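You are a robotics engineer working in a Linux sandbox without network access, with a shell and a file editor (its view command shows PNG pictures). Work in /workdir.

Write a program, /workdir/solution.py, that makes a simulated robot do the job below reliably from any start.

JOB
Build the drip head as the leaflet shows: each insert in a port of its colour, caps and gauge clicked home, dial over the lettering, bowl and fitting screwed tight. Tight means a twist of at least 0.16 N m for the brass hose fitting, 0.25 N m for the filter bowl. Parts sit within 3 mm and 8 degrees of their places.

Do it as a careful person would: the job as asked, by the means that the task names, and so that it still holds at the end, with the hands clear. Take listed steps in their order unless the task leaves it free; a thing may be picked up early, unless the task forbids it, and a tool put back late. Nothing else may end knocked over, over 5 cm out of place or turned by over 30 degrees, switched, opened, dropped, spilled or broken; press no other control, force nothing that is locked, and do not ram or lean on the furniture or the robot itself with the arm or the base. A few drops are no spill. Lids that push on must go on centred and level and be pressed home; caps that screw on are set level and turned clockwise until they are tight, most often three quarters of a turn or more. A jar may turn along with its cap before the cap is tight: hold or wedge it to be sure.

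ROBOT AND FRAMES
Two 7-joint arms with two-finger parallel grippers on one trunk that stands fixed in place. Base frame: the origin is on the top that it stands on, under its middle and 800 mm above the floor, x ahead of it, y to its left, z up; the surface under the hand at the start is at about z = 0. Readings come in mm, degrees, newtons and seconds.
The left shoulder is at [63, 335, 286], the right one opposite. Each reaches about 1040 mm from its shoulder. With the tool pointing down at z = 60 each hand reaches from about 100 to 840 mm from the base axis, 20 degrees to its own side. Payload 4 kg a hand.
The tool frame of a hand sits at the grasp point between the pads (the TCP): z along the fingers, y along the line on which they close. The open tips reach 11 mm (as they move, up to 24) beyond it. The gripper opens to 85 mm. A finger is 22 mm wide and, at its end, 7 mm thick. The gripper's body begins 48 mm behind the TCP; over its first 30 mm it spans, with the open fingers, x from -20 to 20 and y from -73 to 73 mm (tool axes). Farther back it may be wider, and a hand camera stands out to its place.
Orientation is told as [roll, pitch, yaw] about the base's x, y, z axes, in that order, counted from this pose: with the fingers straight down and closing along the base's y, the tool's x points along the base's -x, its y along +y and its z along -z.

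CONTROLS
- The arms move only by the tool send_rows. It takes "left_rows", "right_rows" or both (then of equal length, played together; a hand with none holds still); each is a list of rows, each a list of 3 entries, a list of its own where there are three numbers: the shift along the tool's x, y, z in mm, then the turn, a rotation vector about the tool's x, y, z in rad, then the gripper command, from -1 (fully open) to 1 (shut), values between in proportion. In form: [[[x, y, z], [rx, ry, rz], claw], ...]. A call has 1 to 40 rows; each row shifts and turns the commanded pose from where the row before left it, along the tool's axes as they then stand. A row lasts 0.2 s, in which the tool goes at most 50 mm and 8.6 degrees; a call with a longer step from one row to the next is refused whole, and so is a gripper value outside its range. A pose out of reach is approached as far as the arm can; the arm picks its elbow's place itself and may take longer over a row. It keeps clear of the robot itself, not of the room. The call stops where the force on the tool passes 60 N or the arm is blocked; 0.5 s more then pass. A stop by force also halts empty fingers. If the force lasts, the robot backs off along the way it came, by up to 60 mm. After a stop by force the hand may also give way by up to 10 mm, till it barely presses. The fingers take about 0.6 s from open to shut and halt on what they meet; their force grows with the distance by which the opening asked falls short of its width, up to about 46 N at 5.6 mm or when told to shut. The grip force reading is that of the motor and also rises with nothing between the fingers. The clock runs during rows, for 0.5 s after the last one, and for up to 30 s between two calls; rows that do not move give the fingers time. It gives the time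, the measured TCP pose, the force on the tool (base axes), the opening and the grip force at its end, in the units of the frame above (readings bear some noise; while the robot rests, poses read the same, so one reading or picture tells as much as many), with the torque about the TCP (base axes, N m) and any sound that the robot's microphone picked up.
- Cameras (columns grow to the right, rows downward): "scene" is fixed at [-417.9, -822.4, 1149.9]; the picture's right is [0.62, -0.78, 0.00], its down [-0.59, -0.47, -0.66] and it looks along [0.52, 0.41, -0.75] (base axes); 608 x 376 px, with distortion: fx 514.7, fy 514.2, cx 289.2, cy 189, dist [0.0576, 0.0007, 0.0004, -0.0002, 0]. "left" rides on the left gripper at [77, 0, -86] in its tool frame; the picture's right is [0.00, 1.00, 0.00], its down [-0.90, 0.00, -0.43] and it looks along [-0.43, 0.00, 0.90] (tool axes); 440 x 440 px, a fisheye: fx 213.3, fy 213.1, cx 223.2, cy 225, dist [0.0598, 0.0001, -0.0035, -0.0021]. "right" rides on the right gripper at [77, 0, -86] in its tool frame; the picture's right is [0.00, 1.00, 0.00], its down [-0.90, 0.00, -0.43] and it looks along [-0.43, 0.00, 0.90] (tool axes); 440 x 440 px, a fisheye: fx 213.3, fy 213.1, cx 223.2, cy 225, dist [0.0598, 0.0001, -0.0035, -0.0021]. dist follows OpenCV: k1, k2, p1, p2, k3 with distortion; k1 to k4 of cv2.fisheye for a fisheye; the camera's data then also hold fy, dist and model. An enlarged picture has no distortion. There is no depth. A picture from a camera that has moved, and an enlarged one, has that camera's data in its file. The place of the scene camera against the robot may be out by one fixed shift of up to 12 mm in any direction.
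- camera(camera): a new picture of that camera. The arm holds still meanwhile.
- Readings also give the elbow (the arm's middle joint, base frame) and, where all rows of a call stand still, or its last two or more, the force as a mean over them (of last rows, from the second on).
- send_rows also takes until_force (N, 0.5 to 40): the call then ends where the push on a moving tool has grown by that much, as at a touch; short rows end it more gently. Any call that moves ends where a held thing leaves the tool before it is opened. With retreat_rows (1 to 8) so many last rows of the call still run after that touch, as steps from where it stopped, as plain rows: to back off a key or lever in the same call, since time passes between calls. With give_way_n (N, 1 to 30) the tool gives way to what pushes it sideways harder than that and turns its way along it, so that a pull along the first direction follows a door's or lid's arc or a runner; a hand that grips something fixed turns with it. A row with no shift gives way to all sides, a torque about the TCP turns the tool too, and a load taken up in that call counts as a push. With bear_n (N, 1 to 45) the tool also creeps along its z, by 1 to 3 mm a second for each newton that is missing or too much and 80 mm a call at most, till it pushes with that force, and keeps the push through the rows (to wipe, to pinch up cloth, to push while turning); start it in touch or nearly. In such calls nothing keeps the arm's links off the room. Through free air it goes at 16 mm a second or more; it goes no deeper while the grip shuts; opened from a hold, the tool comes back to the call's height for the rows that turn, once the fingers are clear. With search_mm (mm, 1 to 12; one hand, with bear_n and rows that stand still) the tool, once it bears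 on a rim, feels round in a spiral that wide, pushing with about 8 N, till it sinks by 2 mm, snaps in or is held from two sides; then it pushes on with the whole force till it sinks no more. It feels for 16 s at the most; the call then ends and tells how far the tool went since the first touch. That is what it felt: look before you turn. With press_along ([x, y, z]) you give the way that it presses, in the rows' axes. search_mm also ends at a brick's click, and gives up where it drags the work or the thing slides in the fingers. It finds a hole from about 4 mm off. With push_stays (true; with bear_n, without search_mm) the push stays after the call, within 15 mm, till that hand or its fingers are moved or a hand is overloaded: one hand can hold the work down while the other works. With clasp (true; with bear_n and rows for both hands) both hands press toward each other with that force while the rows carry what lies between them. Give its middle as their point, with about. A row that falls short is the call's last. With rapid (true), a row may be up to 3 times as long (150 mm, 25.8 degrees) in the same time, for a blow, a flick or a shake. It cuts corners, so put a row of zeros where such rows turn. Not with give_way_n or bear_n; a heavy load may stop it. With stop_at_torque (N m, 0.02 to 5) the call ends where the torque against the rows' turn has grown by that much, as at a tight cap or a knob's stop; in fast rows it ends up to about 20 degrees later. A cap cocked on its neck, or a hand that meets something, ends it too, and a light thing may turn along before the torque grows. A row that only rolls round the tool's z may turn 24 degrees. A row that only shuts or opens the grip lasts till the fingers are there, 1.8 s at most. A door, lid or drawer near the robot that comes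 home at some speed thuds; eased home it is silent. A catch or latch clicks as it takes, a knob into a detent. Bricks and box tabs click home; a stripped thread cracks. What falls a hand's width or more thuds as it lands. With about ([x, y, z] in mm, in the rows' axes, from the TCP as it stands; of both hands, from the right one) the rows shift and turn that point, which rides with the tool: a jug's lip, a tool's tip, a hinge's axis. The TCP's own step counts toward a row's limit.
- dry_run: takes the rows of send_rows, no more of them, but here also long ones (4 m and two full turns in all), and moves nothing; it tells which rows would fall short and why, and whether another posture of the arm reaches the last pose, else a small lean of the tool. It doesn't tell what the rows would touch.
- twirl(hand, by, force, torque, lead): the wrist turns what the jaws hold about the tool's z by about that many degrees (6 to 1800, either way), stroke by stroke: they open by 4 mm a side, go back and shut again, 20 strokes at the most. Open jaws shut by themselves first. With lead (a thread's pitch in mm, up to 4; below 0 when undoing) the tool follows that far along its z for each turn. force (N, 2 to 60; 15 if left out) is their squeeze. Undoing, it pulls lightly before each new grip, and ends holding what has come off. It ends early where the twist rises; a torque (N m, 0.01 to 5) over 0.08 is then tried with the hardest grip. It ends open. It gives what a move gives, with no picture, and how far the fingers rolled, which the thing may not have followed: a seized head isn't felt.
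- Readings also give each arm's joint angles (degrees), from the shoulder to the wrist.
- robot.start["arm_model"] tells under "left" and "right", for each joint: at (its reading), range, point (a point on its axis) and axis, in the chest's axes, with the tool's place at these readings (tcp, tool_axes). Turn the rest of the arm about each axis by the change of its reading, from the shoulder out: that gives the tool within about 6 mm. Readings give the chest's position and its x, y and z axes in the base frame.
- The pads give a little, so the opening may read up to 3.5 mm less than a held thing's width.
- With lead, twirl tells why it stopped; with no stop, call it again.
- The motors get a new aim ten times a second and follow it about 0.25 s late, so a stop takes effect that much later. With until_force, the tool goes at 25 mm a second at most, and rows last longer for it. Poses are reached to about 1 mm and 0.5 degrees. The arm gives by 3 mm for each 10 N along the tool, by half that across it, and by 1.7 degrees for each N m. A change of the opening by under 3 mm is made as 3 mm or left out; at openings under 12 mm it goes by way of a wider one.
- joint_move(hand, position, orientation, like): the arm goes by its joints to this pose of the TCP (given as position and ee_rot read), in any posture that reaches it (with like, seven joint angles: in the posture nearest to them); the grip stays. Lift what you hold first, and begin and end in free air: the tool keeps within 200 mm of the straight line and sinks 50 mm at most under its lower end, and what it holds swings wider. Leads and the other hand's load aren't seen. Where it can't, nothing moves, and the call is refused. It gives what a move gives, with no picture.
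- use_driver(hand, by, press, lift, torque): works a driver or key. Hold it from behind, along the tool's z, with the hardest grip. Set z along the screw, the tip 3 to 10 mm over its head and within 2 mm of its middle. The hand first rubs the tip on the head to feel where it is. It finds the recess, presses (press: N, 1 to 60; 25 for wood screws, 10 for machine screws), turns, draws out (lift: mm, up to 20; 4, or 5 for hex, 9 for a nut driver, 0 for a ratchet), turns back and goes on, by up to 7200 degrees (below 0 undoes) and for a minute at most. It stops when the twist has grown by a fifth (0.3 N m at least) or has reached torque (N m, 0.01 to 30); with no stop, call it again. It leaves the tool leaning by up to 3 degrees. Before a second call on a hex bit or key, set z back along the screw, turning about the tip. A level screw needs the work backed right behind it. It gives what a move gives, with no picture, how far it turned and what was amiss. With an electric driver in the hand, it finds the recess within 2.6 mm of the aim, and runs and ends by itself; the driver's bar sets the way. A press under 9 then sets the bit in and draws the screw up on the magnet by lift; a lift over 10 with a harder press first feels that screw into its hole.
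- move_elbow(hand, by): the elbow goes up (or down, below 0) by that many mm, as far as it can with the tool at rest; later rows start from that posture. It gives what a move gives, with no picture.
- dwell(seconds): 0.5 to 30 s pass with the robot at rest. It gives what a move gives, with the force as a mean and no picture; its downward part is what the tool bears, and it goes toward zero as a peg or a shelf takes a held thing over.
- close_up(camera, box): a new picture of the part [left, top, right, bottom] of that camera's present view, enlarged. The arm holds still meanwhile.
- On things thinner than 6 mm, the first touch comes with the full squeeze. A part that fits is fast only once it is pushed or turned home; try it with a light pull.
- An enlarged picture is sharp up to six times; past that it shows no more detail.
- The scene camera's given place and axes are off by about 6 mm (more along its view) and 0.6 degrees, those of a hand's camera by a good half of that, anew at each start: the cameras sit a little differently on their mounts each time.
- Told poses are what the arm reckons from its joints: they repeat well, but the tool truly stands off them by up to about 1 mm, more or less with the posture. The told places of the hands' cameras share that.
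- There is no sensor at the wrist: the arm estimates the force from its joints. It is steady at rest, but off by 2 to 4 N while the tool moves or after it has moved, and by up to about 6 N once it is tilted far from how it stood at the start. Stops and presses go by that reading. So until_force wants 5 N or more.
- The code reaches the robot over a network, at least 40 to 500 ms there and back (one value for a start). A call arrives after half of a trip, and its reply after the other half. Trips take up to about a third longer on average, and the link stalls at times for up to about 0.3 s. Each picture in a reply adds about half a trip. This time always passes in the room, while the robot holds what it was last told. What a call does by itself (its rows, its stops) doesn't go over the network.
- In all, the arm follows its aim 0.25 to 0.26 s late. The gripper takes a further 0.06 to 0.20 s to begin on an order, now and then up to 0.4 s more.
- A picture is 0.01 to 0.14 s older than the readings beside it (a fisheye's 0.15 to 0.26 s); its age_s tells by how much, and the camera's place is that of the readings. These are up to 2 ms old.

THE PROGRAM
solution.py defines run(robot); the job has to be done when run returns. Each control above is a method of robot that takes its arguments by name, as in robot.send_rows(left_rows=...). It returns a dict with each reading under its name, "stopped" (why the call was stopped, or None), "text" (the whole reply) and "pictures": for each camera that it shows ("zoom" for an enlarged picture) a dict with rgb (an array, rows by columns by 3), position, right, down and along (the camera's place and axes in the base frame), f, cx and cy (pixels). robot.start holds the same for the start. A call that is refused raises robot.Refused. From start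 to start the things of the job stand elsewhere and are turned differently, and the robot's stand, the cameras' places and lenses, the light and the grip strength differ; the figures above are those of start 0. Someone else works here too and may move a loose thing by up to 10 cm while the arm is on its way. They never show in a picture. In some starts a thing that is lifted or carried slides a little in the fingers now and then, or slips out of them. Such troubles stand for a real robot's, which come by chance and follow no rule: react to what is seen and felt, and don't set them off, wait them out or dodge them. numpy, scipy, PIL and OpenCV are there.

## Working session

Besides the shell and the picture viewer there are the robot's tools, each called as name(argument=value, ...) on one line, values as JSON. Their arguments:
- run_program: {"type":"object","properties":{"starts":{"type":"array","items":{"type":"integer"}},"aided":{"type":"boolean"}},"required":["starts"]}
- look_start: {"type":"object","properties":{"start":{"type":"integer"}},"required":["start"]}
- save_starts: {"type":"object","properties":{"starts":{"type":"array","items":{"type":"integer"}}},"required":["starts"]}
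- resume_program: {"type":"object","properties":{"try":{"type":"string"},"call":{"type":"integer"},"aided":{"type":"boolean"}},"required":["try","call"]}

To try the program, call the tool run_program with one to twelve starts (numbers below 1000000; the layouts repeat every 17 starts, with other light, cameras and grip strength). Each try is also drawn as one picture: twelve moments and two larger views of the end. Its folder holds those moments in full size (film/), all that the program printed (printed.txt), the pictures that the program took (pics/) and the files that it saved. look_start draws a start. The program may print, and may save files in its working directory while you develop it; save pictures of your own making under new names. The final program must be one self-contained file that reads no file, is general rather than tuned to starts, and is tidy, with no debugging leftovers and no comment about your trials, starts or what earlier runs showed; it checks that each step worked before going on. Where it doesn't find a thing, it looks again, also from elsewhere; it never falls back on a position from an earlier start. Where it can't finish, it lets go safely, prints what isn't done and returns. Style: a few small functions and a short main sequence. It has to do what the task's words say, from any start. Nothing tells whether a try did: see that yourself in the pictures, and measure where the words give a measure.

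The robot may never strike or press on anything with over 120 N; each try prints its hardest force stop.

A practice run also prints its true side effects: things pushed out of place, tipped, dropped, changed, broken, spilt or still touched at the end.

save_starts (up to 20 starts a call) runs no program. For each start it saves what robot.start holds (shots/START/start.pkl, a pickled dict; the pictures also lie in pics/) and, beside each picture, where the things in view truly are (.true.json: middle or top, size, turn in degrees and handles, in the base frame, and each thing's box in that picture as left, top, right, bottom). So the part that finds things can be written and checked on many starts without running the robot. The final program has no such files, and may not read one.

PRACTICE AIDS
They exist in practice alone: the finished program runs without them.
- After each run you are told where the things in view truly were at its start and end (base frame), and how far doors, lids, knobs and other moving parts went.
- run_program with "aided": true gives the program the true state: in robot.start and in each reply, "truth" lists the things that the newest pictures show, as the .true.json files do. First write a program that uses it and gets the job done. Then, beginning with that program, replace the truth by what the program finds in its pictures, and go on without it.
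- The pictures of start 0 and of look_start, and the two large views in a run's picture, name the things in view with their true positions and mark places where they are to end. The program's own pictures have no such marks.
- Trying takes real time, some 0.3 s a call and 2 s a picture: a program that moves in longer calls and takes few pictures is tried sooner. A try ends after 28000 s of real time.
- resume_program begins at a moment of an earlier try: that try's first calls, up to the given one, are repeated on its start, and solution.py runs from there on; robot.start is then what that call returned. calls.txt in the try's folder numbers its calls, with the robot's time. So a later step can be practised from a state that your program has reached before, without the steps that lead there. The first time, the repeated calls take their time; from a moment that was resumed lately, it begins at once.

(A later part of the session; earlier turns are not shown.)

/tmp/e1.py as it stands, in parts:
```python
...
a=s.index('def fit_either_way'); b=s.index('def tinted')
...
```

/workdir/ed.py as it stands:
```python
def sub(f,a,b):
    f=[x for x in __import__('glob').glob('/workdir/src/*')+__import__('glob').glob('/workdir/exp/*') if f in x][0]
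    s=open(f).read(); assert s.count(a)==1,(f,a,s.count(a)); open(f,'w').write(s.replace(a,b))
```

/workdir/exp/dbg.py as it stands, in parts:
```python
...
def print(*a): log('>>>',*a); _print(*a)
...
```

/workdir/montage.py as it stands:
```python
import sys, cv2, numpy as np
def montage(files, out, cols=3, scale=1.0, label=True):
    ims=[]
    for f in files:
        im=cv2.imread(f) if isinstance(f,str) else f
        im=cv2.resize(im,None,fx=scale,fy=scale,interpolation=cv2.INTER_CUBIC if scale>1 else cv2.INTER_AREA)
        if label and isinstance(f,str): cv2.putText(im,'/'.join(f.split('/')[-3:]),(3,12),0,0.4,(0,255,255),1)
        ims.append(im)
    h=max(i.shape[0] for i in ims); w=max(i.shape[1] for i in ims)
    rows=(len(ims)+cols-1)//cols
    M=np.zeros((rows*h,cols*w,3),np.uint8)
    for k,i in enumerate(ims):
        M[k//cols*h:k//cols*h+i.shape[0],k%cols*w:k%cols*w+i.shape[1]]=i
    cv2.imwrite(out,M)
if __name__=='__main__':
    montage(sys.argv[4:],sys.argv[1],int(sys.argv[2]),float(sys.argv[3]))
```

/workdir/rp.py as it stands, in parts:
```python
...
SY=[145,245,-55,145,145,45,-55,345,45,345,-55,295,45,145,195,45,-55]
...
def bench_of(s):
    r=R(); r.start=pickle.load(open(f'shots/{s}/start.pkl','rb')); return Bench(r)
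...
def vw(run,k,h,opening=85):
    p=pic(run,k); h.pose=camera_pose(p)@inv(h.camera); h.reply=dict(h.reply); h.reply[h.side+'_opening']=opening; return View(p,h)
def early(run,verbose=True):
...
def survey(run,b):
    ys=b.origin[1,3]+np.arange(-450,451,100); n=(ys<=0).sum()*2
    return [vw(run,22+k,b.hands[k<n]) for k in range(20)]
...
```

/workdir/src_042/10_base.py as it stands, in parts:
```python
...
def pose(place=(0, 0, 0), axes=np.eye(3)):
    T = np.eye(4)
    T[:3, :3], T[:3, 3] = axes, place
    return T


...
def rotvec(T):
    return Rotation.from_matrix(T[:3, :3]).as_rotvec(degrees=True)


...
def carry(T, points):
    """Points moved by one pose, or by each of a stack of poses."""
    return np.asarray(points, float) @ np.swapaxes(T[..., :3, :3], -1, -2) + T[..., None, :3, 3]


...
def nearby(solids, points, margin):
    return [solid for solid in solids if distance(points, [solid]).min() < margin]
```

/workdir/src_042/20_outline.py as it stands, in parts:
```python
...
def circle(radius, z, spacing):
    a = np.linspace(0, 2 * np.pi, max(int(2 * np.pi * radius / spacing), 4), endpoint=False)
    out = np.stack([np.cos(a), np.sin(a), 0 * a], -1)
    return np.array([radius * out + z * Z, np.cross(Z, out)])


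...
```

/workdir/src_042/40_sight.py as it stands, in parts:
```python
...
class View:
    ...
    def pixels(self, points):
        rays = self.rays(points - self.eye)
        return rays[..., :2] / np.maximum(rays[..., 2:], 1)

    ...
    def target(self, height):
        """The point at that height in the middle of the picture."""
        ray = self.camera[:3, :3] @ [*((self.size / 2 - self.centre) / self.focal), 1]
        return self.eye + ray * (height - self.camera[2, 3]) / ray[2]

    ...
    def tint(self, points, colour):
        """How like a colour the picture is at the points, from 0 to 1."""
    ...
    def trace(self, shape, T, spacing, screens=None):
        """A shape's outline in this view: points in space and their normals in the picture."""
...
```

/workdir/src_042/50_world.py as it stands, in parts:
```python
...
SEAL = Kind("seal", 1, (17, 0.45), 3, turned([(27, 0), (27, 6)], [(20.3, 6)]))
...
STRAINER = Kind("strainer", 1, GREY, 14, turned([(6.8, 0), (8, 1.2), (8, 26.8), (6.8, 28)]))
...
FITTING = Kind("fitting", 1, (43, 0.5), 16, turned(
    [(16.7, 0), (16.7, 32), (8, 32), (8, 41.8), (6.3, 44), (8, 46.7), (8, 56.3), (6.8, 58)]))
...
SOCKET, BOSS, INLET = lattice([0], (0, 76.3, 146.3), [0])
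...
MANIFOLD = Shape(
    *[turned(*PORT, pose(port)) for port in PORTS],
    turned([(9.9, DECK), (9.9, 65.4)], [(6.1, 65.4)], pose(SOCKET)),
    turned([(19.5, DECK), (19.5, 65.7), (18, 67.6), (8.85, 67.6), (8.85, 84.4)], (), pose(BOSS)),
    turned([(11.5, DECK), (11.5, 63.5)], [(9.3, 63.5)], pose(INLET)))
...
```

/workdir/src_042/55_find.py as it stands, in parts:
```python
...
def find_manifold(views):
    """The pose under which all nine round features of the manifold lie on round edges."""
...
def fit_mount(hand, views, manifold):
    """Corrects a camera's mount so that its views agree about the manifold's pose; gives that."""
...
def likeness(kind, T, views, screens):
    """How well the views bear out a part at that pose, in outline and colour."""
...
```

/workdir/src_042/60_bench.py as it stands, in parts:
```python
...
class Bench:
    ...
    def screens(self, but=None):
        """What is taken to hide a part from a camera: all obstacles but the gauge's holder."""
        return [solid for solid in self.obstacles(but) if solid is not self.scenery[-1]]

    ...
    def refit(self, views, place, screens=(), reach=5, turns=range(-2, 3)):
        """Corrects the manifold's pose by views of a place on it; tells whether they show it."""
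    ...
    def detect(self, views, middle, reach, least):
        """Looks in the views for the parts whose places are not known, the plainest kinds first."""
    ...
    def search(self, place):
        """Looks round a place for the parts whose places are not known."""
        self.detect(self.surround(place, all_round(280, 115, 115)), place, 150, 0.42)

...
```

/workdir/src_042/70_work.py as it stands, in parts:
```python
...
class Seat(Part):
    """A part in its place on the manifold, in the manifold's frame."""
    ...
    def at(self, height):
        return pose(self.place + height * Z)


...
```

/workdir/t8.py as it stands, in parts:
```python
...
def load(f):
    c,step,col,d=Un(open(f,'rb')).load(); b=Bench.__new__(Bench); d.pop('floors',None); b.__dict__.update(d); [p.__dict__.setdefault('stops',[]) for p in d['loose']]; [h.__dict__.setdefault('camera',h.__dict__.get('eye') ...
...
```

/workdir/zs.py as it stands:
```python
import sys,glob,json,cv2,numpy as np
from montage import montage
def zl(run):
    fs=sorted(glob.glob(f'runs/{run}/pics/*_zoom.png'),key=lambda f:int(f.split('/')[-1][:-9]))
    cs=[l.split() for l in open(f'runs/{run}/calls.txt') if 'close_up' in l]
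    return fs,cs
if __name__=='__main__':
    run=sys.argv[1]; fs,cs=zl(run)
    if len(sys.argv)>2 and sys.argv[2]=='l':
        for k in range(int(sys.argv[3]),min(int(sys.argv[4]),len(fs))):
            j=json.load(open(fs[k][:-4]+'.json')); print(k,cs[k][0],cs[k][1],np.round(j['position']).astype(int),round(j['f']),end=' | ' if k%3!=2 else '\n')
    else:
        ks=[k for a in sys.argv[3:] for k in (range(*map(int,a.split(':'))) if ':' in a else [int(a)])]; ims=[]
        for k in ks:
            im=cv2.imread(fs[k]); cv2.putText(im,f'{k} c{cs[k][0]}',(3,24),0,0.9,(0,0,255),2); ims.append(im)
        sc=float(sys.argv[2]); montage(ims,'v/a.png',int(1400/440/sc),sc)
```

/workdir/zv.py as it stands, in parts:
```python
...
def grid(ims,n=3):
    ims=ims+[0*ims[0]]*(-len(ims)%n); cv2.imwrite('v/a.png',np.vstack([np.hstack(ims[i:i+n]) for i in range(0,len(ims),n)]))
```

```bash
cd /workdir && cat > t30.py <<'EOF'
from rp import *
import t8
G=t8.g
def outl(v,items,im=None):
    im=np.round(v.tone**2-4)[:,:,::-1].astype(np.uint8).copy() if im is None else im
    for shape,T,col in items:
        for u in v.pixels(v.trace(shape,T,1.5,[])[0]): cv2.circle(im,(int(round(u[0])),int(round(u[1]))),0,col,-1)
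    return im
if __name__=='__main__':
  ims=[]
  for s,side in [a.split(':') for a in sys.argv[1:]]:
    run=f'042_start{s}'; b=bench_of(int(s)); h=b.hands[side=='r']; true=np.array([298.5,SY[int(s)%17]-304.5,0])
    M=find_manifold([vw(run,k,b.hands[1]) for k in range(6)])
    vs=[vw(run,k,h) for k in (range(10,16) if side=='r' else range(16,22))]
    om=G['match']; rec=[]
    G['match']=lambda sh,T,v,*a:(rec.append((om(sh,T,v,*a),T,v,outl(v,[(sh,T,(0,0,255))]))),rec[-1][0])[1]
    fit_mount(h,vs,M); G['match']=om
    for i in range(3):
        print(s,side,' | '.join(f"{sc:.2f} {(carry(T,[carry(inv(M),[v.target(58)])[0]])[0]-carry(pose(true),[carry(inv(M),[v.target(58)])[0]])[0]).round().astype(int)} {rotvec(T)[2]:.1f}" for sc,T,v,_ in rec[6*i:6*i+6]))
    ims+=[cv2.resize(r[3],None,fx=1,fy=1) for r in rec[:6]]
  grid(ims[:6])
EOF
python3 t30.py 35:r 34:l 37:l 38:l 32:l
```

```text
35 r 0.88 [-4  6  1] -0.0 | 0.90 [5 4 1] -0.0 | 0.87 [ 3 -4  1] -0.0 | 0.89 [-6 -3  1] -0.0 | 0.82 [ 2 -5  1] -0.1 | 0.82 [3 7 1] 0.0
35 r 0.89 [0 0 0] 8.3 | 0.90 [-4 -1  0] 8.4 | 0.87 [-3  3  0] 8.4 | 0.89 [2 4 0] 8.4 | 0.82 [-2  4  0] 8.3 | 0.82 [-6  0  0] 8.4
35 r 0.89 [0 0 0] 8.6 | 0.90 [-5 -1  0] 8.6 | 0.87 [-3  3  0] 8.6 | 0.89 [2 4 0] 8.6 | 0.82 [-2  4  0] 8.6 | 0.82 [-6  0  0] 8.6
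34 l 0.88 [ 1 -3  2] -0.1 | 0.85 [-3  0  2] -0.2 | 0.88 [1 4 1] -0.1 | 0.85 [5 0 1] -0.2 | 0.85 [2 4 1] -0.1 | 0.83 [-2  0  1] -0.2
34 l 0.88 [2 0 0] -1.5 | 0.85 [1 0 0] -1.5 | 0.88 [0 0 0] -1.5 | 0.86 [1 1 0] -1.5 | 0.85 [0 1 0] -1.4 | 0.82 [1 0 0] -1.5
34 l 0.88 [2 0 0] -1.5 | 0.85 [ 1 -1  0] -1.5 | 0.88 [0 0 0] -1.5 | 0.86 [1 1 0] -1.6 | 0.85 [0 1 0] -1.5 | 0.82 [1 0 0] -1.5
37 l 0.89 [ 2 -4 -5] 0.1 | 0.86 [-4 -4 -5] 0.1 | 0.89 [-5  3 -5] 0.2 | 0.86 [ 2  3 -5] 0.2 | 0.86 [-4  4 -5] 0.1 | 0.82 [-4 -6 -4] 0.1
37 l 0.89 [-2  0  0] 1.1 | 0.86 [-1  0  0] 1.1 | 0.89 [0 0 0] 1.2 | 0.88 [-1 -1  0] 1.2 | 0.85 [ 0 -1  0] 1.1 | 0.82 [-1  0  0] 1.0
37 l 0.89 [-2  0  0] 1.1 | 0.86 [-1  0  0] 1.1 | 0.89 [0 0 0] 1.2 | 0.88 [-1 -1  0] 1.2 | 0.85 [ 0 -1  0] 1.1 | 0.82 [-1  0  0] 1.1
38 l 0.90 [-1  9  9] -0.0 | 0.82 [8 0 7] -0.0 | 0.66 [-1 -8  3] -0.1 | 0.86 [-10   0   9] -0.0 | 0.86 [-4 -9  8] 0.0 | 0.84 [8 2 9] -0.0
38 l 0.90 [-1  0  1] 0.5 | 0.88 [-1  0  1] 0.3 | 0.90 [-1 -1  1] 0.5 | 0.87 [-1  0  1] 0.5 | 0.87 [-1  0  1] 0.5 | 0.84 [-1  0  1] 0.5
38 l 0.90 [-1  0  0] 0.4 | 0.88 [-1  0  0] 0.2 | 0.90 [-1  0  0] 0.4 | 0.87 [-1  0  0] 0.4 | 0.87 [-1  0  0] 0.4 | 0.84 [-1  0  0] 0.4
32 l 0.85 [1 6 5] -0.1 | 0.83 [ 6 -1  5] 0.0 | 0.82 [ 0 -6  5] 0.0 | 0.77 [-6  0  5] -0.0 | 0.80 [-2 -6  5] -0.0 | 0.82 [7 0 6] -0.0
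32 l 0.84 [1 0 0] -0.8 | 0.83 [0 0 0] -0.7 | 0.82 [0 0 0] -0.7 | 0.80 [0 0 0] -0.6 | 0.80 [0 0 0] -0.7 | 0.82 [0 0 0] -0.7
32 l 0.84 [1 0 0] -0.8 | 0.83 [0 0 0] -0.7 | 0.82 [0 0 0] -0.7 | 0.79 [0 0 0] -0.6 | 0.80 [0 0 0] -0.7 | 0.82 [0 0 0] -0.7
```

View /workdir/v/a.png

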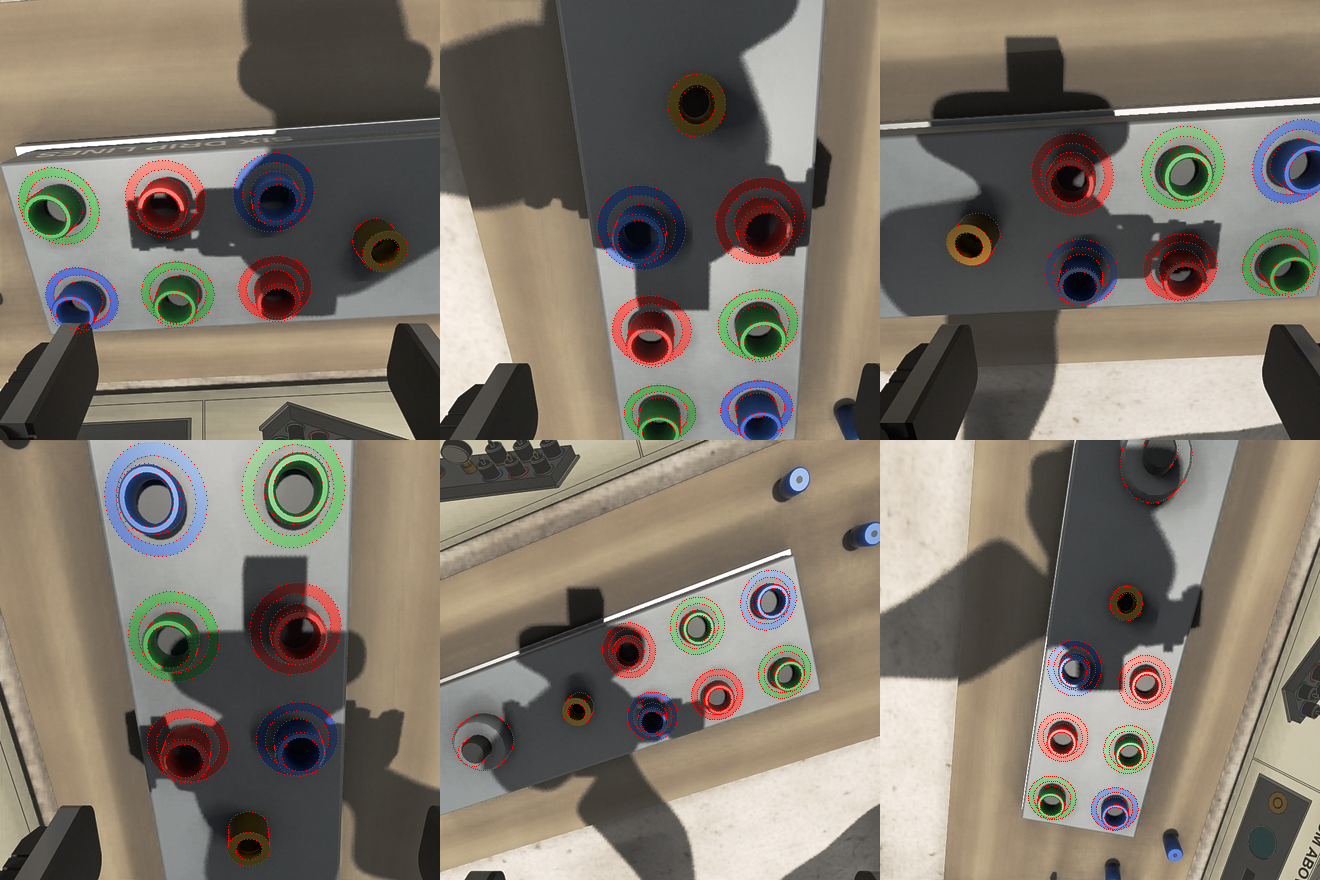

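```bash
cd /workdir && python3 - <<'EOF'
from ed import sub
sub('55_','''    """Corrects a camera's mount so that its views agree about the manifold's pose; gives that."""
''','''    """Corrects a camera's mount so that its views agree about the manifold's pose; gives that.

    All points of a view share the error of the arm's pose, so that each view counts only once.
    """
''')
sub('55_','''        gaps = [(view.pixels(carry(T, points)) - pixels).ravel() / scale
                for view, points, pixels, scale in seen]
        return np.concatenate(gaps + [guess[:6] / (5, 5, 5, 0.4, 0.4, 0.4)])
''','''        gaps = [(view.pixels(carry(T, points)) - pixels).ravel() / scale / 0.4
                for view, points, pixels, scale in seen]
        gaps = [gap / np.sqrt(len(gap) / 2 * np.hypot(1, gap / 2)) for gap in gaps]
        return np.concatenate(gaps + [guess[:6] / (4, 4, 8, 0.3, 0.3, 0.2)])
''')
sub('55_','optimize.least_squares(misses, guess, loss="soft_l1", f_scale=0.3).x','optimize.least_squares(misses, guess).x')
EOF
(python3 rp.py 31 32 33 34 35 > /tmp/a.txt 2>&1 & python3 rp.py 36 37 38 43 46 > /tmp/b.txt 2>&1; wait); cat /tmp/a.txt /tmp/b.txt; python3 zs.py 042_start43 0.45 42:70
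```

```text
31 first [4.  4.5] 0.0 | right [-0.8  0.5] 0.14 mount [ 2.9 -3.3 -1. ] [-0.   0.1  0. ] | left [-0.3 -0. ] 0.21 mount [ 2.   0.6 -4.2] [ 0.1 -0.1 -0. ]
32 first [1.5 2. ] 0.0 | right [-0.7  0.5] 0.06 mount [ 1.4  0.2 -5.3] [-0.2  0.2  0. ] | left [0.5 0. ] -0.11 mount [2.6 2.1 7.4] [-0.2 -0.3 -0. ]
33 first [-1.  2.] 0.0 | right [0.  0.4] -0.24 mount [ 0.  -2.4  0.5] [-0.1 -0.1 -0. ] | left [ 0.5 -0.9] -0.09 mount [-5.  -1.1  2.2] [-0.3 -0.1 -0. ]
34 first [-3.5 -0.5] 0.0 | right [-0.1  1. ] 0.00 mount [-1.9  0.6 -0.2] [-0.1 -0.1 -0. ] | left [1.2 0.4] -0.14 mount [-1.3 -3.9 -0.2] [-0.   0.1  0. ]
35 first [-6.  -5.5] 0.0 | right [-0.6  0.9] 0.01 mount [-5.   2.1  2.5] [-0.3  0.   0. ] | left [-0.3 -0.6] -0.05 mount [2.  3.2 5. ] [0.3 0.2 0. ]
36 first [1.5 2. ] 0.0 | right [0.  0.1] -0.00 mount [-1.3 -1.9 -2.4] [-0.1  0.3  0.1] | left [-1.5  0.2] -0.21 mount [ 3.4 -3.6 -4. ] [ 0.1 -0.1 -0. ]
37 first [ 1.5 -3. ] 0.0 | right [-0.9 -0.6] -0.37 mount [3.2 2.  4.4] [0.1 0.1 0. ] | left [-1.3 -0.4] 0.10 mount [-3.6  0.7 -4.8] [ 0.1 -0.3 -0.1]
38 first [1.5 4.5] 0.0 | right [-0.4  0.3] 0.16 mount [-1.8 -1.3 -4.3] [-0.   0.3  0.1] | left [-1.2 -0.1] -0.00 mount [ 2.7  4.  11.6] [-0.1  0.1  0. ]
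43 first [-1.  -5.5] 0.0 | right [-0.9 -0.4] 0.25 mount [-0.8  1.3  6.5] [-0.2  0.   0. ] | left [-0.2  0.2] 0.05 mount [-1.9  0.6 -1.9] [ 0. -0.  0.]
46 first [ 1.5 -0.5] 0.0 | right [ 0.8 -0. ] -0.20 mount [ 1.2  1.3 -3.8] [-0.1 -0.1 -0. ] | left [ 0.3 -0.9] 0.25 mount [ 1.6 -1.8 -3.4] [0.1 0.2 0.1]
```

View /workdir/v/a.png

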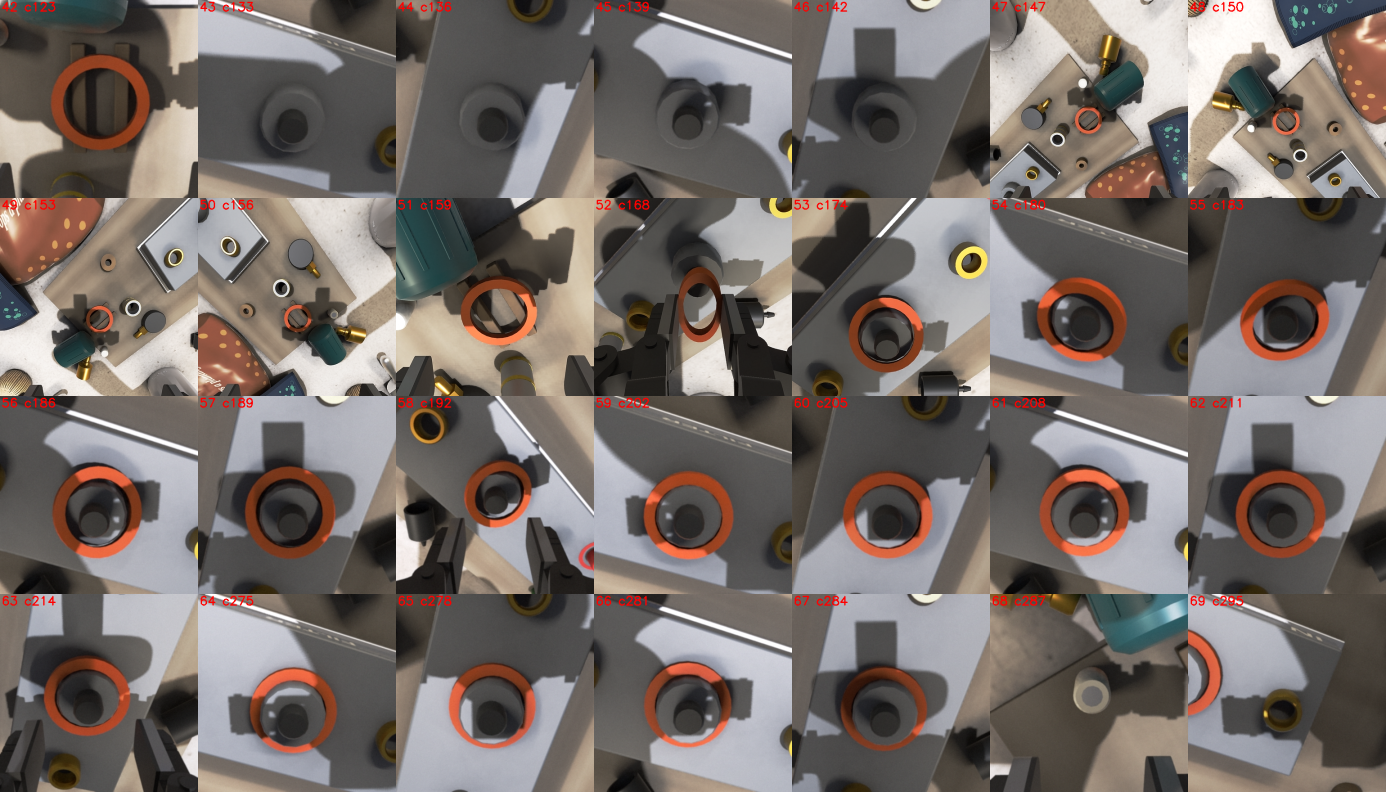

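```bash
cd /workdir && for a in "43 123 131" "43 159 167" "43 287 293"; do set -- $a; sed -n "$2,$3p" runs/042_start$1/calls.txt | tr '\n' ';'; echo; done; grep -ah "feel True" runs/037_*/log.txt runs/038_*/log.txt | grep -a "/45" | cut -c1-110 | head -20; grep -ah "feel False" runs/037_*/log.txt runs/038_*/log.txt | grep -ac "/45"
```

```text
123 256.4 s close_up;124 257.8 s send_rows;125 258.9 s send_rows;126 260.0 s send_rows;127 263.2 s send_rows;128 265.0 s send_rows;129 266.5 s send_rows;130 268.6 s send_rows;131 268.8 s dry_run;
159 328.6 s close_up;160 329.9 s send_rows;161 331.0 s send_rows;162 332.1 s send_rows;163 335.4 s send_rows;164 337.2 s send_rows;165 339.1 s send_rows;166 339.3 s dry_run;167 344.2 s send_rows;
287 543.5 s close_up;288 544.9 s send_rows;289 548.2 s send_rows;290 549.4 s send_rows;291 550.7 s send_rows;292 552.8 s send_rows;293 553.0 s dry_run;
[832 1713s 2739r]   feel True went 13.1/45 side [ 0.2 -0.6  0.6] F [-0.4 -0.7  0. ]
[588 1395s 2516r]   feel True went 17.1/45 side [-0.4 -0.4  0.8] F [ 0.3  0.  -1.1]
[362 781s 1414r]   feel True went 7.4/45 side [-0.5  0.5  0.9] F [-0.1  0.4  3.5]
534
```

```bash
cd /workdir && python3 - <<'EOF'
import re,glob,collections,numpy as np
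for f in sorted(glob.glob('runs/03[78]_*/log.txt')):
    D=collections.defaultdict(list); kind=None
    for l in open(f,errors='ignore'):
        m=re.search(r'r\] (\w+ ?\w*) \[.* w([\d.]+) r',l)
        if m: kind=(m.group(1).split()[-1],float(m.group(2)))
        m=re.search(r'held .* op ([\d.]+)',l)
        if m: D[kind].append(float(m.group(1))-kind[1])
    print(f[5:-8],' '.join(f'{k[0][:4]}{k[1]:.0f}:{min(v):.1f}..{max(v):.1f}' for k,v in D.items()))
EOF
grep -ah "did not close" runs/03[78]_*/log.txt | cut -c1-90 | sed -E 's/^\[[^]]*\]//' | sort | uniq -c
```

```text
037_start10 stra16:0.0..0.0 fitt33:-0.3..0.1 scre27:0.0..0.0 bowl53:-0.6..0.6 inse14:-0.3..0.0 cap28:-1.1..0.1 gaug44:0.1..0.1
037_start11 stra16:-0.4..-0.4 fitt33:0.2..0.2 scre27:-0.1..-0.1 bowl53:0.8..0.8 inse14:-0.3..0.1 cap47:-0.3..-0.3 cap28:-0.8..-0.1 gaug44:-0.5..0.1
037_start12 stra16:0.0..0.0 fitt33:-0.2..0.6 scre27:-0.9..-0.9 bowl53:-0.8..0.0 inse14:-0.4..0.0 cap28:-0.8..0.0 cap47:-0.2..-0.2
037_start13 stra16:0.1..0.1 fitt33:0.7..0.7 scre27:-0.5..-0.5 bowl53:0.1..0.1 inse14:-0.3..-0.1 cap28:-0.9..0.1 gaug44:-0.1..-0.1
037_start5 stra16:0.1..0.1 fitt33:0.7..0.7 scre27:-0.1..-0.1 bowl53:0.7..0.7 inse14:-0.4..0.1 cap28:-0.7..-0.1 gaug44:0.0..0.0
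037_start6 stra16:-0.3..-0.1 fitt33:0.2..0.5 scre27:-0.2..-0.2 bowl53:-0.1..0.4 inse14:-0.4..-0.1 cap28:-0.7..0.1 cap47:-0.3..-0.3 gaug44:-0.5..0.1
037_start7 stra16:-0.5..-0.5 fitt33:-0.3..0.1 scre27:-0.3..-0.3 bowl53:-1.4..0.8
037_start8 stra16:0.0..0.0 fitt33:0.6..0.6 scre27:0.0..0.0 bowl53:0.9..0.9 inse14:-0.4..-0.1 cap28:-0.8..-0.1 cap47:-0.1..-0.1 gaug44:-0.5..-0.1
038_start11 stra16:0.0..0.0 fitt33:0.2..0.2 scre27:-0.9..-0.1 scre50:0.0..0.0 bowl53:-1.1..0.8 inse14:-0.3..0.1 cap47:-0.3..-0.3 cap28:-0.8..-0.1 gaug44:-0.5..0.1
038_start12 stra16:0.0..0.0 fitt33:-0.2..0.2 scre27:-0.9..-0.9 bowl53:-0.8..0.4 inse14:-0.4..0.0 cap47:0.2..0.2 cap28:-0.8..0.0 gaug15:1.8..1.8 gaug44:-0.8..0.0
038_start14 stra16:-0.4..-0.4 fitt33:0.6..0.6 scre27:-0.5..-0.5 bowl53:-0.3..0.9 inse14:-0.4..-0.1 cap28:-1.1..0.1 gaug44:-0.5..-0.5
038_start15 stra16:-0.1..-0.1 fitt33:0.1..0.1 scre27:-0.1..-0.1 bowl53:0.4..0.4 inse14:-0.4..0.0 cap28:-1.2..0.1 gaug44:0.0..0.0
038_start16 stra16:-0.5..-0.5 fitt58:0.0..0.0 fitt33:0.1..0.4 scre27:-1.0..-0.6 bowl53:0.4..0.4 inse14:-0.3..0.0 cap28:-0.6..0.1 gaug44:-0.1..-0.1
038_start3 stra16:0.1..0.1 fitt33:0.3..0.7 scre27:-0.9..-0.9 bowl53:0.0..0.7 inse14:-0.4..0.1 cap28:-1.2..-0.1 gaug44:-0.4..0.0
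038_start4 stra16:-0.4..-0.4 fitt33:0.7..0.7 scre27:-0.4..-0.4 bowl53:-0.4..0.9 inse14:-0.5..0.0 inse28:0.1..0.1 cap28:-1.2..0.1 cap47:0.3..0.3 gaug44:-0.1..-0.1
038_start5 stra16:0.1..0.1 fitt33:0.7..0.7 scre27:-0.1..-0.1 bowl53:0.7..0.7 inse14:-0.4..0.1 cap28:-1.2..-0.1 gaug44:0.0..1.1
038_start7 stra16:-0.5..-0.5 fitt33:-0.3..0.1 scre27:-0.6..-0.6 bowl53:0.1..0.4 inse14:-0.3..0.0 cap28:-1.4..0.1 gaug44:-0.1..-0.1
038_start9 stra16:-0.4..-0.4 fitt33:-0.3..0.5 scre27:-0.8..-0.8 bowl53:-0.9..-0.2 inse14:-0.3..0.0 inse28:0.1..0.1 cap28:-1.1..0.1 gaug44:-0.3..0.1
      2  >>> Trying again: the fingers did not close on the cap.
      1  >>> Trying again: the fingers did not close on the green insert.
      1  >>> Trying again: the fingers did not close on the red insert.
      2  >>> Trying again: the fingers did not close on the screen.
```

```bash
cd /workdir && python3 zs.py 042_start37 0.45 55:83
```

```text
(no output)
```

View /workdir/v/a.png

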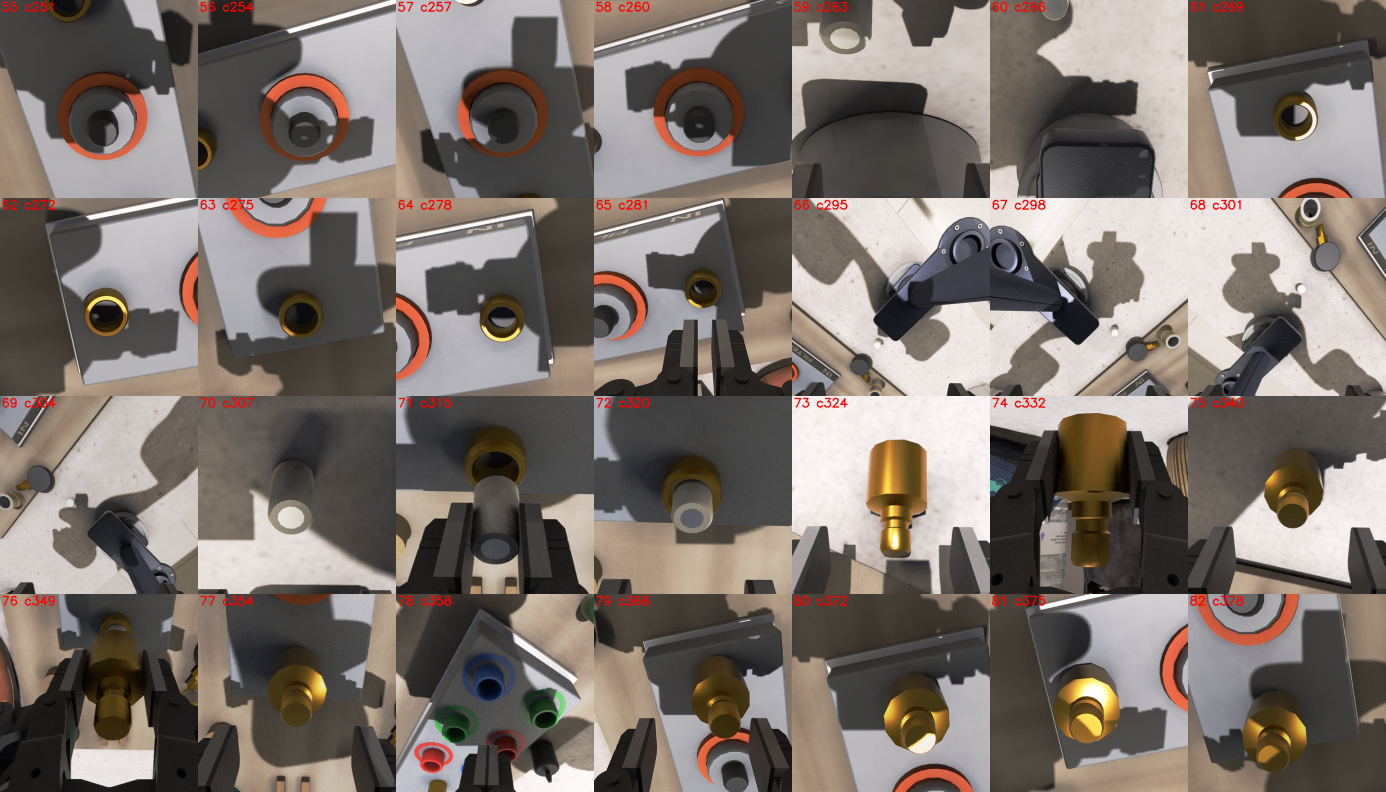

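```bash
cd /workdir && cat > t31.py <<'EOF'
from t30 import *
def seats(*ks):
    out=[]
    for k,p in ks: s=Seat(k,p); s.pose=s.at(s.home); out.append(s)
    return out
def check(run,b,h,ks,seat,op=85):
    vs=[vw(run,k,h,op) for k in ks]; old=b.manifold; sc=[]; om=G['match']
    G['match']=lambda *a:(sc.append(om(*a)),sc[-1])[1]; r=b.refit(vs,seat.place); G['match']=om
    scr=nearby(b.screens(seat),carry(b.manifold,[seat.place+90*Z]),100)
    print(run,ks,r,np.round(np.array(sc)*100),(carry(b.manifold,[seat.place])-carry(old,[seat.place]))[0],'like',[[round(100*likeness(seat.kind,b.manifold@seat.at(z),[v],scr)) for v in vs] for z in np.arange(seat.rest,seat.home-1,-2.8)],'tint',[round(float(v.tint(carry(b.manifold@seat.pose,seat.kind.marks),seat.kind.colour).mean()),2) for v in vs])
    return [outl(v,[(seat.kind.shape,b.manifold@seat.pose,(0,0,255)),(MANIFOLD,b.manifold,(255,255,0))]) for v in vs]
if __name__=='__main__':
    run='042_start37'; b=early(run); b.fitted=seats((SEAL,BOSS),(STRAINER,INLET)); seat=Seat(FITTING,INLET)
    b.fitted.append(seat); ims=check(run,b,b.hands[0],[79],seat,45); b.fitted.pop()
    for h in b.hands: im=check(run,b,h,[80,81,82,83],seat)
    grid(ims+im)
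EOF
python3 t31.py; python3 zs.py 042_start37 l 76 92
```

```text
37 first [ 1.5 -3. ] 0.0 | right [-0.9 -0.6] -0.37 mount [3.2 2.  4.4] [0.1 0.1 0. ] | left [-1.3 -0.4] 0.10 mount [-3.6  0.7 -4.8] [ 0.1 -0.3 -0.1]
042_start37 [79] True [77. 77.] [-0.8  0.6 -0. ] like [[71], [58], [39]] tint [1.0]
042_start37 [80, 81, 82, 83] True [52. 53. 55. 47. 47. 52. 53. 46.] [ 0.  -0.4  0. ] like [[69, 75, 70, 71], [66, 72, 68, 71], [43, 52, 42, 38]] tint [1.0, 0.75, 1.0, 1.0]
042_start37 [80, 81, 82, 83] False [18. 15. 24. 14. 17.  5. 33. 15.] [0. 0. 0.] like [[14, 6, 7, 1], [14, 5, 10, -3], [11, 4, 14, -3]] tint [0.72, 0.75, 0.69, 0.71]
76 349 653.9 [300 -90 212] 464 | 77 354 661.4 [301 -92 244] 665
78 358 674.5 [ 368 -373  178] 454 | 79 366 689.6 [301  60 221] 614 | 80 372 701.6 [301  60 295] 981
81 375 707.2 [361 -31 295] 980 | 82 378 712.5 [271 -91 295] 978 | 83 381 717.9 [212   0 296] 981
84 389 739.2 [250 -59 417] 353 | 85 390 739.5 [250 -59 417] 507 | 86 391 739.8 [250 -59 417] 461
87 394 743.6 [ 320 -160  417] 219 | 88 395 743.9 [ 320 -160  417] 462 | 89 396 744.2 [ 320 -160  417] 505
90 399 748.0 [ 250 -259  417] 350 | 91 400 748.3 [ 250 -259  417] 505 | 
```

View /workdir/v/a.png

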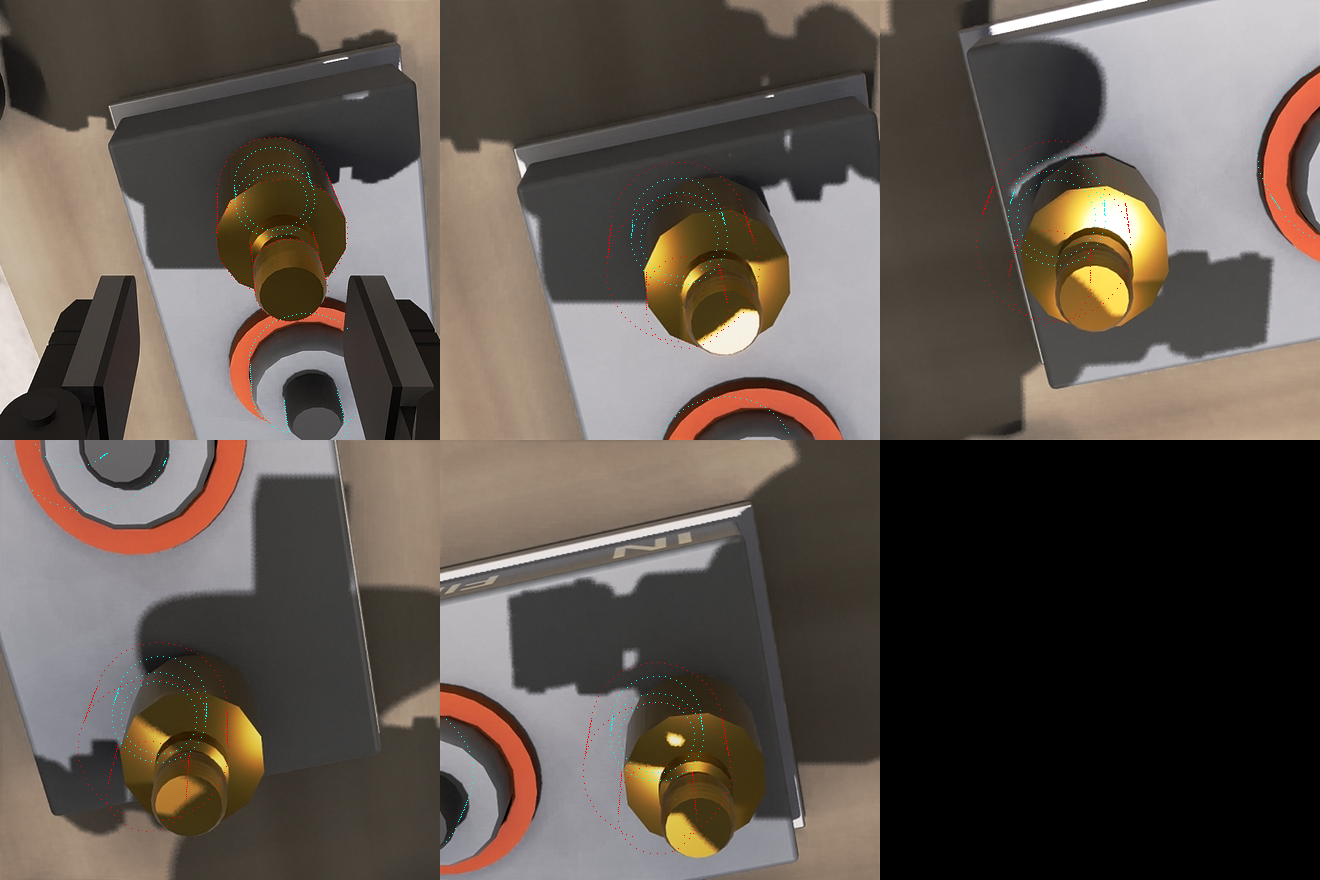

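```bash
cd /workdir && python3 zs.py 042_start38 0.45 59:80
```

```text
(no output)
```

View /workdir/v/a.png

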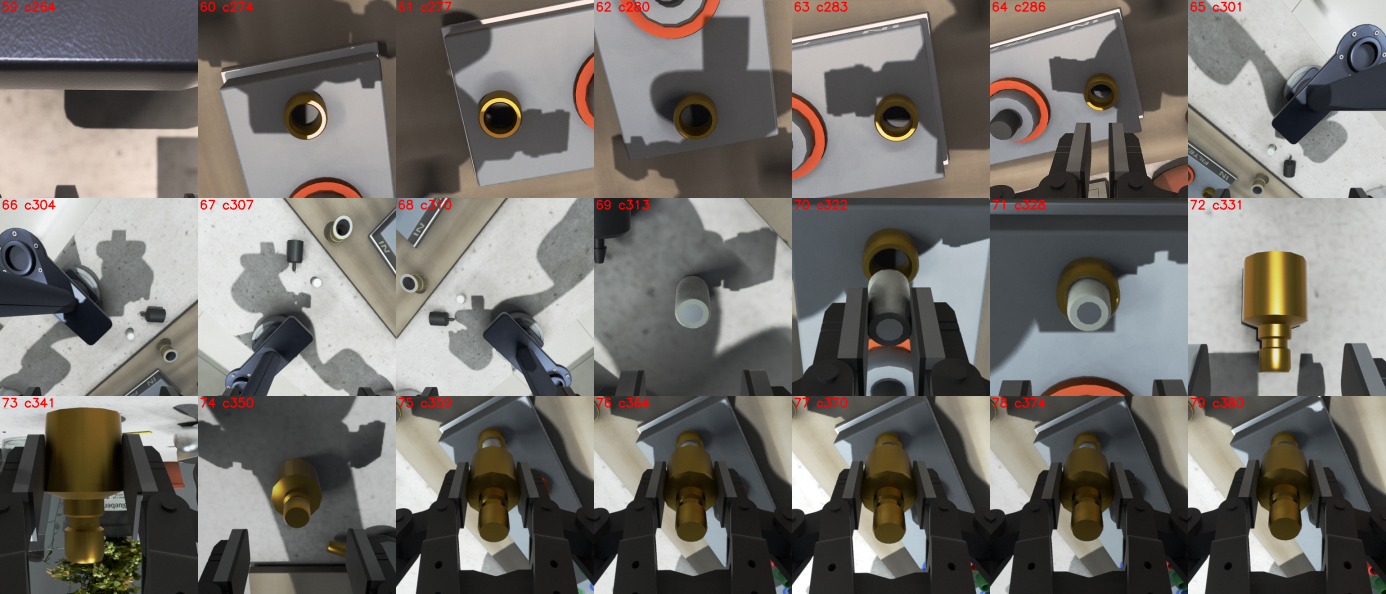

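```bash
cd /workdir && python3 zs.py 042_start38 0.45 80:94; python3 zs.py 042_start38 l 72 92; cat > t32.py <<'EOF'
from t31 import *
import json
def truth(s):
    T={}
    for f in glob.glob(f'shots/{s}/pics/*.true.json'):
        j=json.load(open(f)); j=j if isinstance(j,list) else j.get('things',j)
        for t in j:
            if 'centre' in t: T[tuple(t['centre'])]=t['name']
    return T
NAMES={'red flow insert':'red insert','green flow insert':'green insert','blue flow insert':'blue insert','inlet strainer':'strainer','orange seal':'seal','filter screen':'screen','barbed cap':'cap','brass hose fitting':'fitting','filter bowl':'bowl','pressure gauge':'gauge'}
def audit(s):
    run=f'042_start{s}'; b=early(run,False); vs=survey(run,b); b.detect(vs,b.origin[:3,3],560,0.25); T=truth(s); out=[]
    for p in b.loose:
        c=carry(p.pose,[p.kind.height/2*Z])[0]; d=min([norm(c-t) for t,n in T.items() if NAMES.get(n)==p.kind.name],default=-1)
        if d>4 or d<0 or p.kind is STRAINER or p.score<0.5: out.append(f"{p.kind.name}{'|' if p.stands else '_'}{c.round().astype(int)} {p.score:.2f} d{d:.0f}")
    print(s,len(b.loose),'; '.join(out),flush=True); return b,vs
if __name__=='__main__':
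    for s in sys.argv[1:]: audit(int(s))
EOF
(python3 t32.py 31 32 33 34 35 > /tmp/a.txt 2>&1 & python3 t32.py 36 37 38 43 46 > /tmp/b.txt 2>&1; wait); cat /tmp/a.txt /tmp/b.txt
```

```text
72 331 694.0 [222 237 198] 837 | 73 341 717.9 [161 159  57] 690 | 74 350 738.4 [228 353 190] 604
75 359 754.7 [337  54 212] 430 | 76 364 762.4 [336  57 210] 433 | 77 370 771.3 [337  62 210] 446
78 374 778.0 [334  59 210] 434 | 79 380 787.0 [335  57 214] 445 | 80 384 792.4 [335  59 214] 454
81 391 803.8 [329  46 248] 569 | 82 397 835.4 [312  66 297] 927 | 83 400 841.5 [375 -23 298] 936
84 403 847.6 [286 -84 298] 929 | 85 406 853.8 [224   4 298] 939 | 86 412 874.4 [312  67 367] 469
87 417 889.4 [373 -22 367] 472 | 88 422 904.3 [284 -85 368] 470 | 89 425 910.5 [224   3 368] 478
90 433 933.4 [251 -60 415] 368 | 91 434 934.0 [251 -60 415] 518 | Traceback (most recent call last):
  File "/workdir/t32.py", line 18, in <module>
    for s in sys.argv[1:]: audit(int(s))
                           ~~~~~^^^^^^^^
  File "/workdir/t32.py", line 12, in audit
    run=f'042_start{s}'; b=early(run,False); vs=survey(run,b); b.detect(vs,b.origin[:3,3],560,0.25); T=truth(s); out=[]
                                                ~~~~~~^^^^^^^
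  File "/workdir/rp.py", line 24, in survey
    return [vw(run,22+k,b.hands[k<n]) for k in range(20)]
                        ~~~~~~~^^^^^
TypeError: list indices must be integers or slices, not numpy.bool
Traceback (most recent call last):
  File "/workdir/t32.py", line 18, in <module>
    for s in sys.argv[1:]: audit(int(s))
                           ~~~~~^^^^^^^^
  File "/workdir/t32.py", line 12, in audit
    run=f'042_start{s}'; b=early(run,False); vs=survey(run,b); b.detect(vs,b.origin[:3,3],560,0.25); T=truth(s); out=[]
                                                ~~~~~~^^^^^^^
  File "/workdir/rp.py", line 24, in survey
    return [vw(run,22+k,b.hands[k<n]) for k in range(20)]
                        ~~~~~~~^^^^^
TypeError: list indices must be integers or slices, not numpy.bool
```

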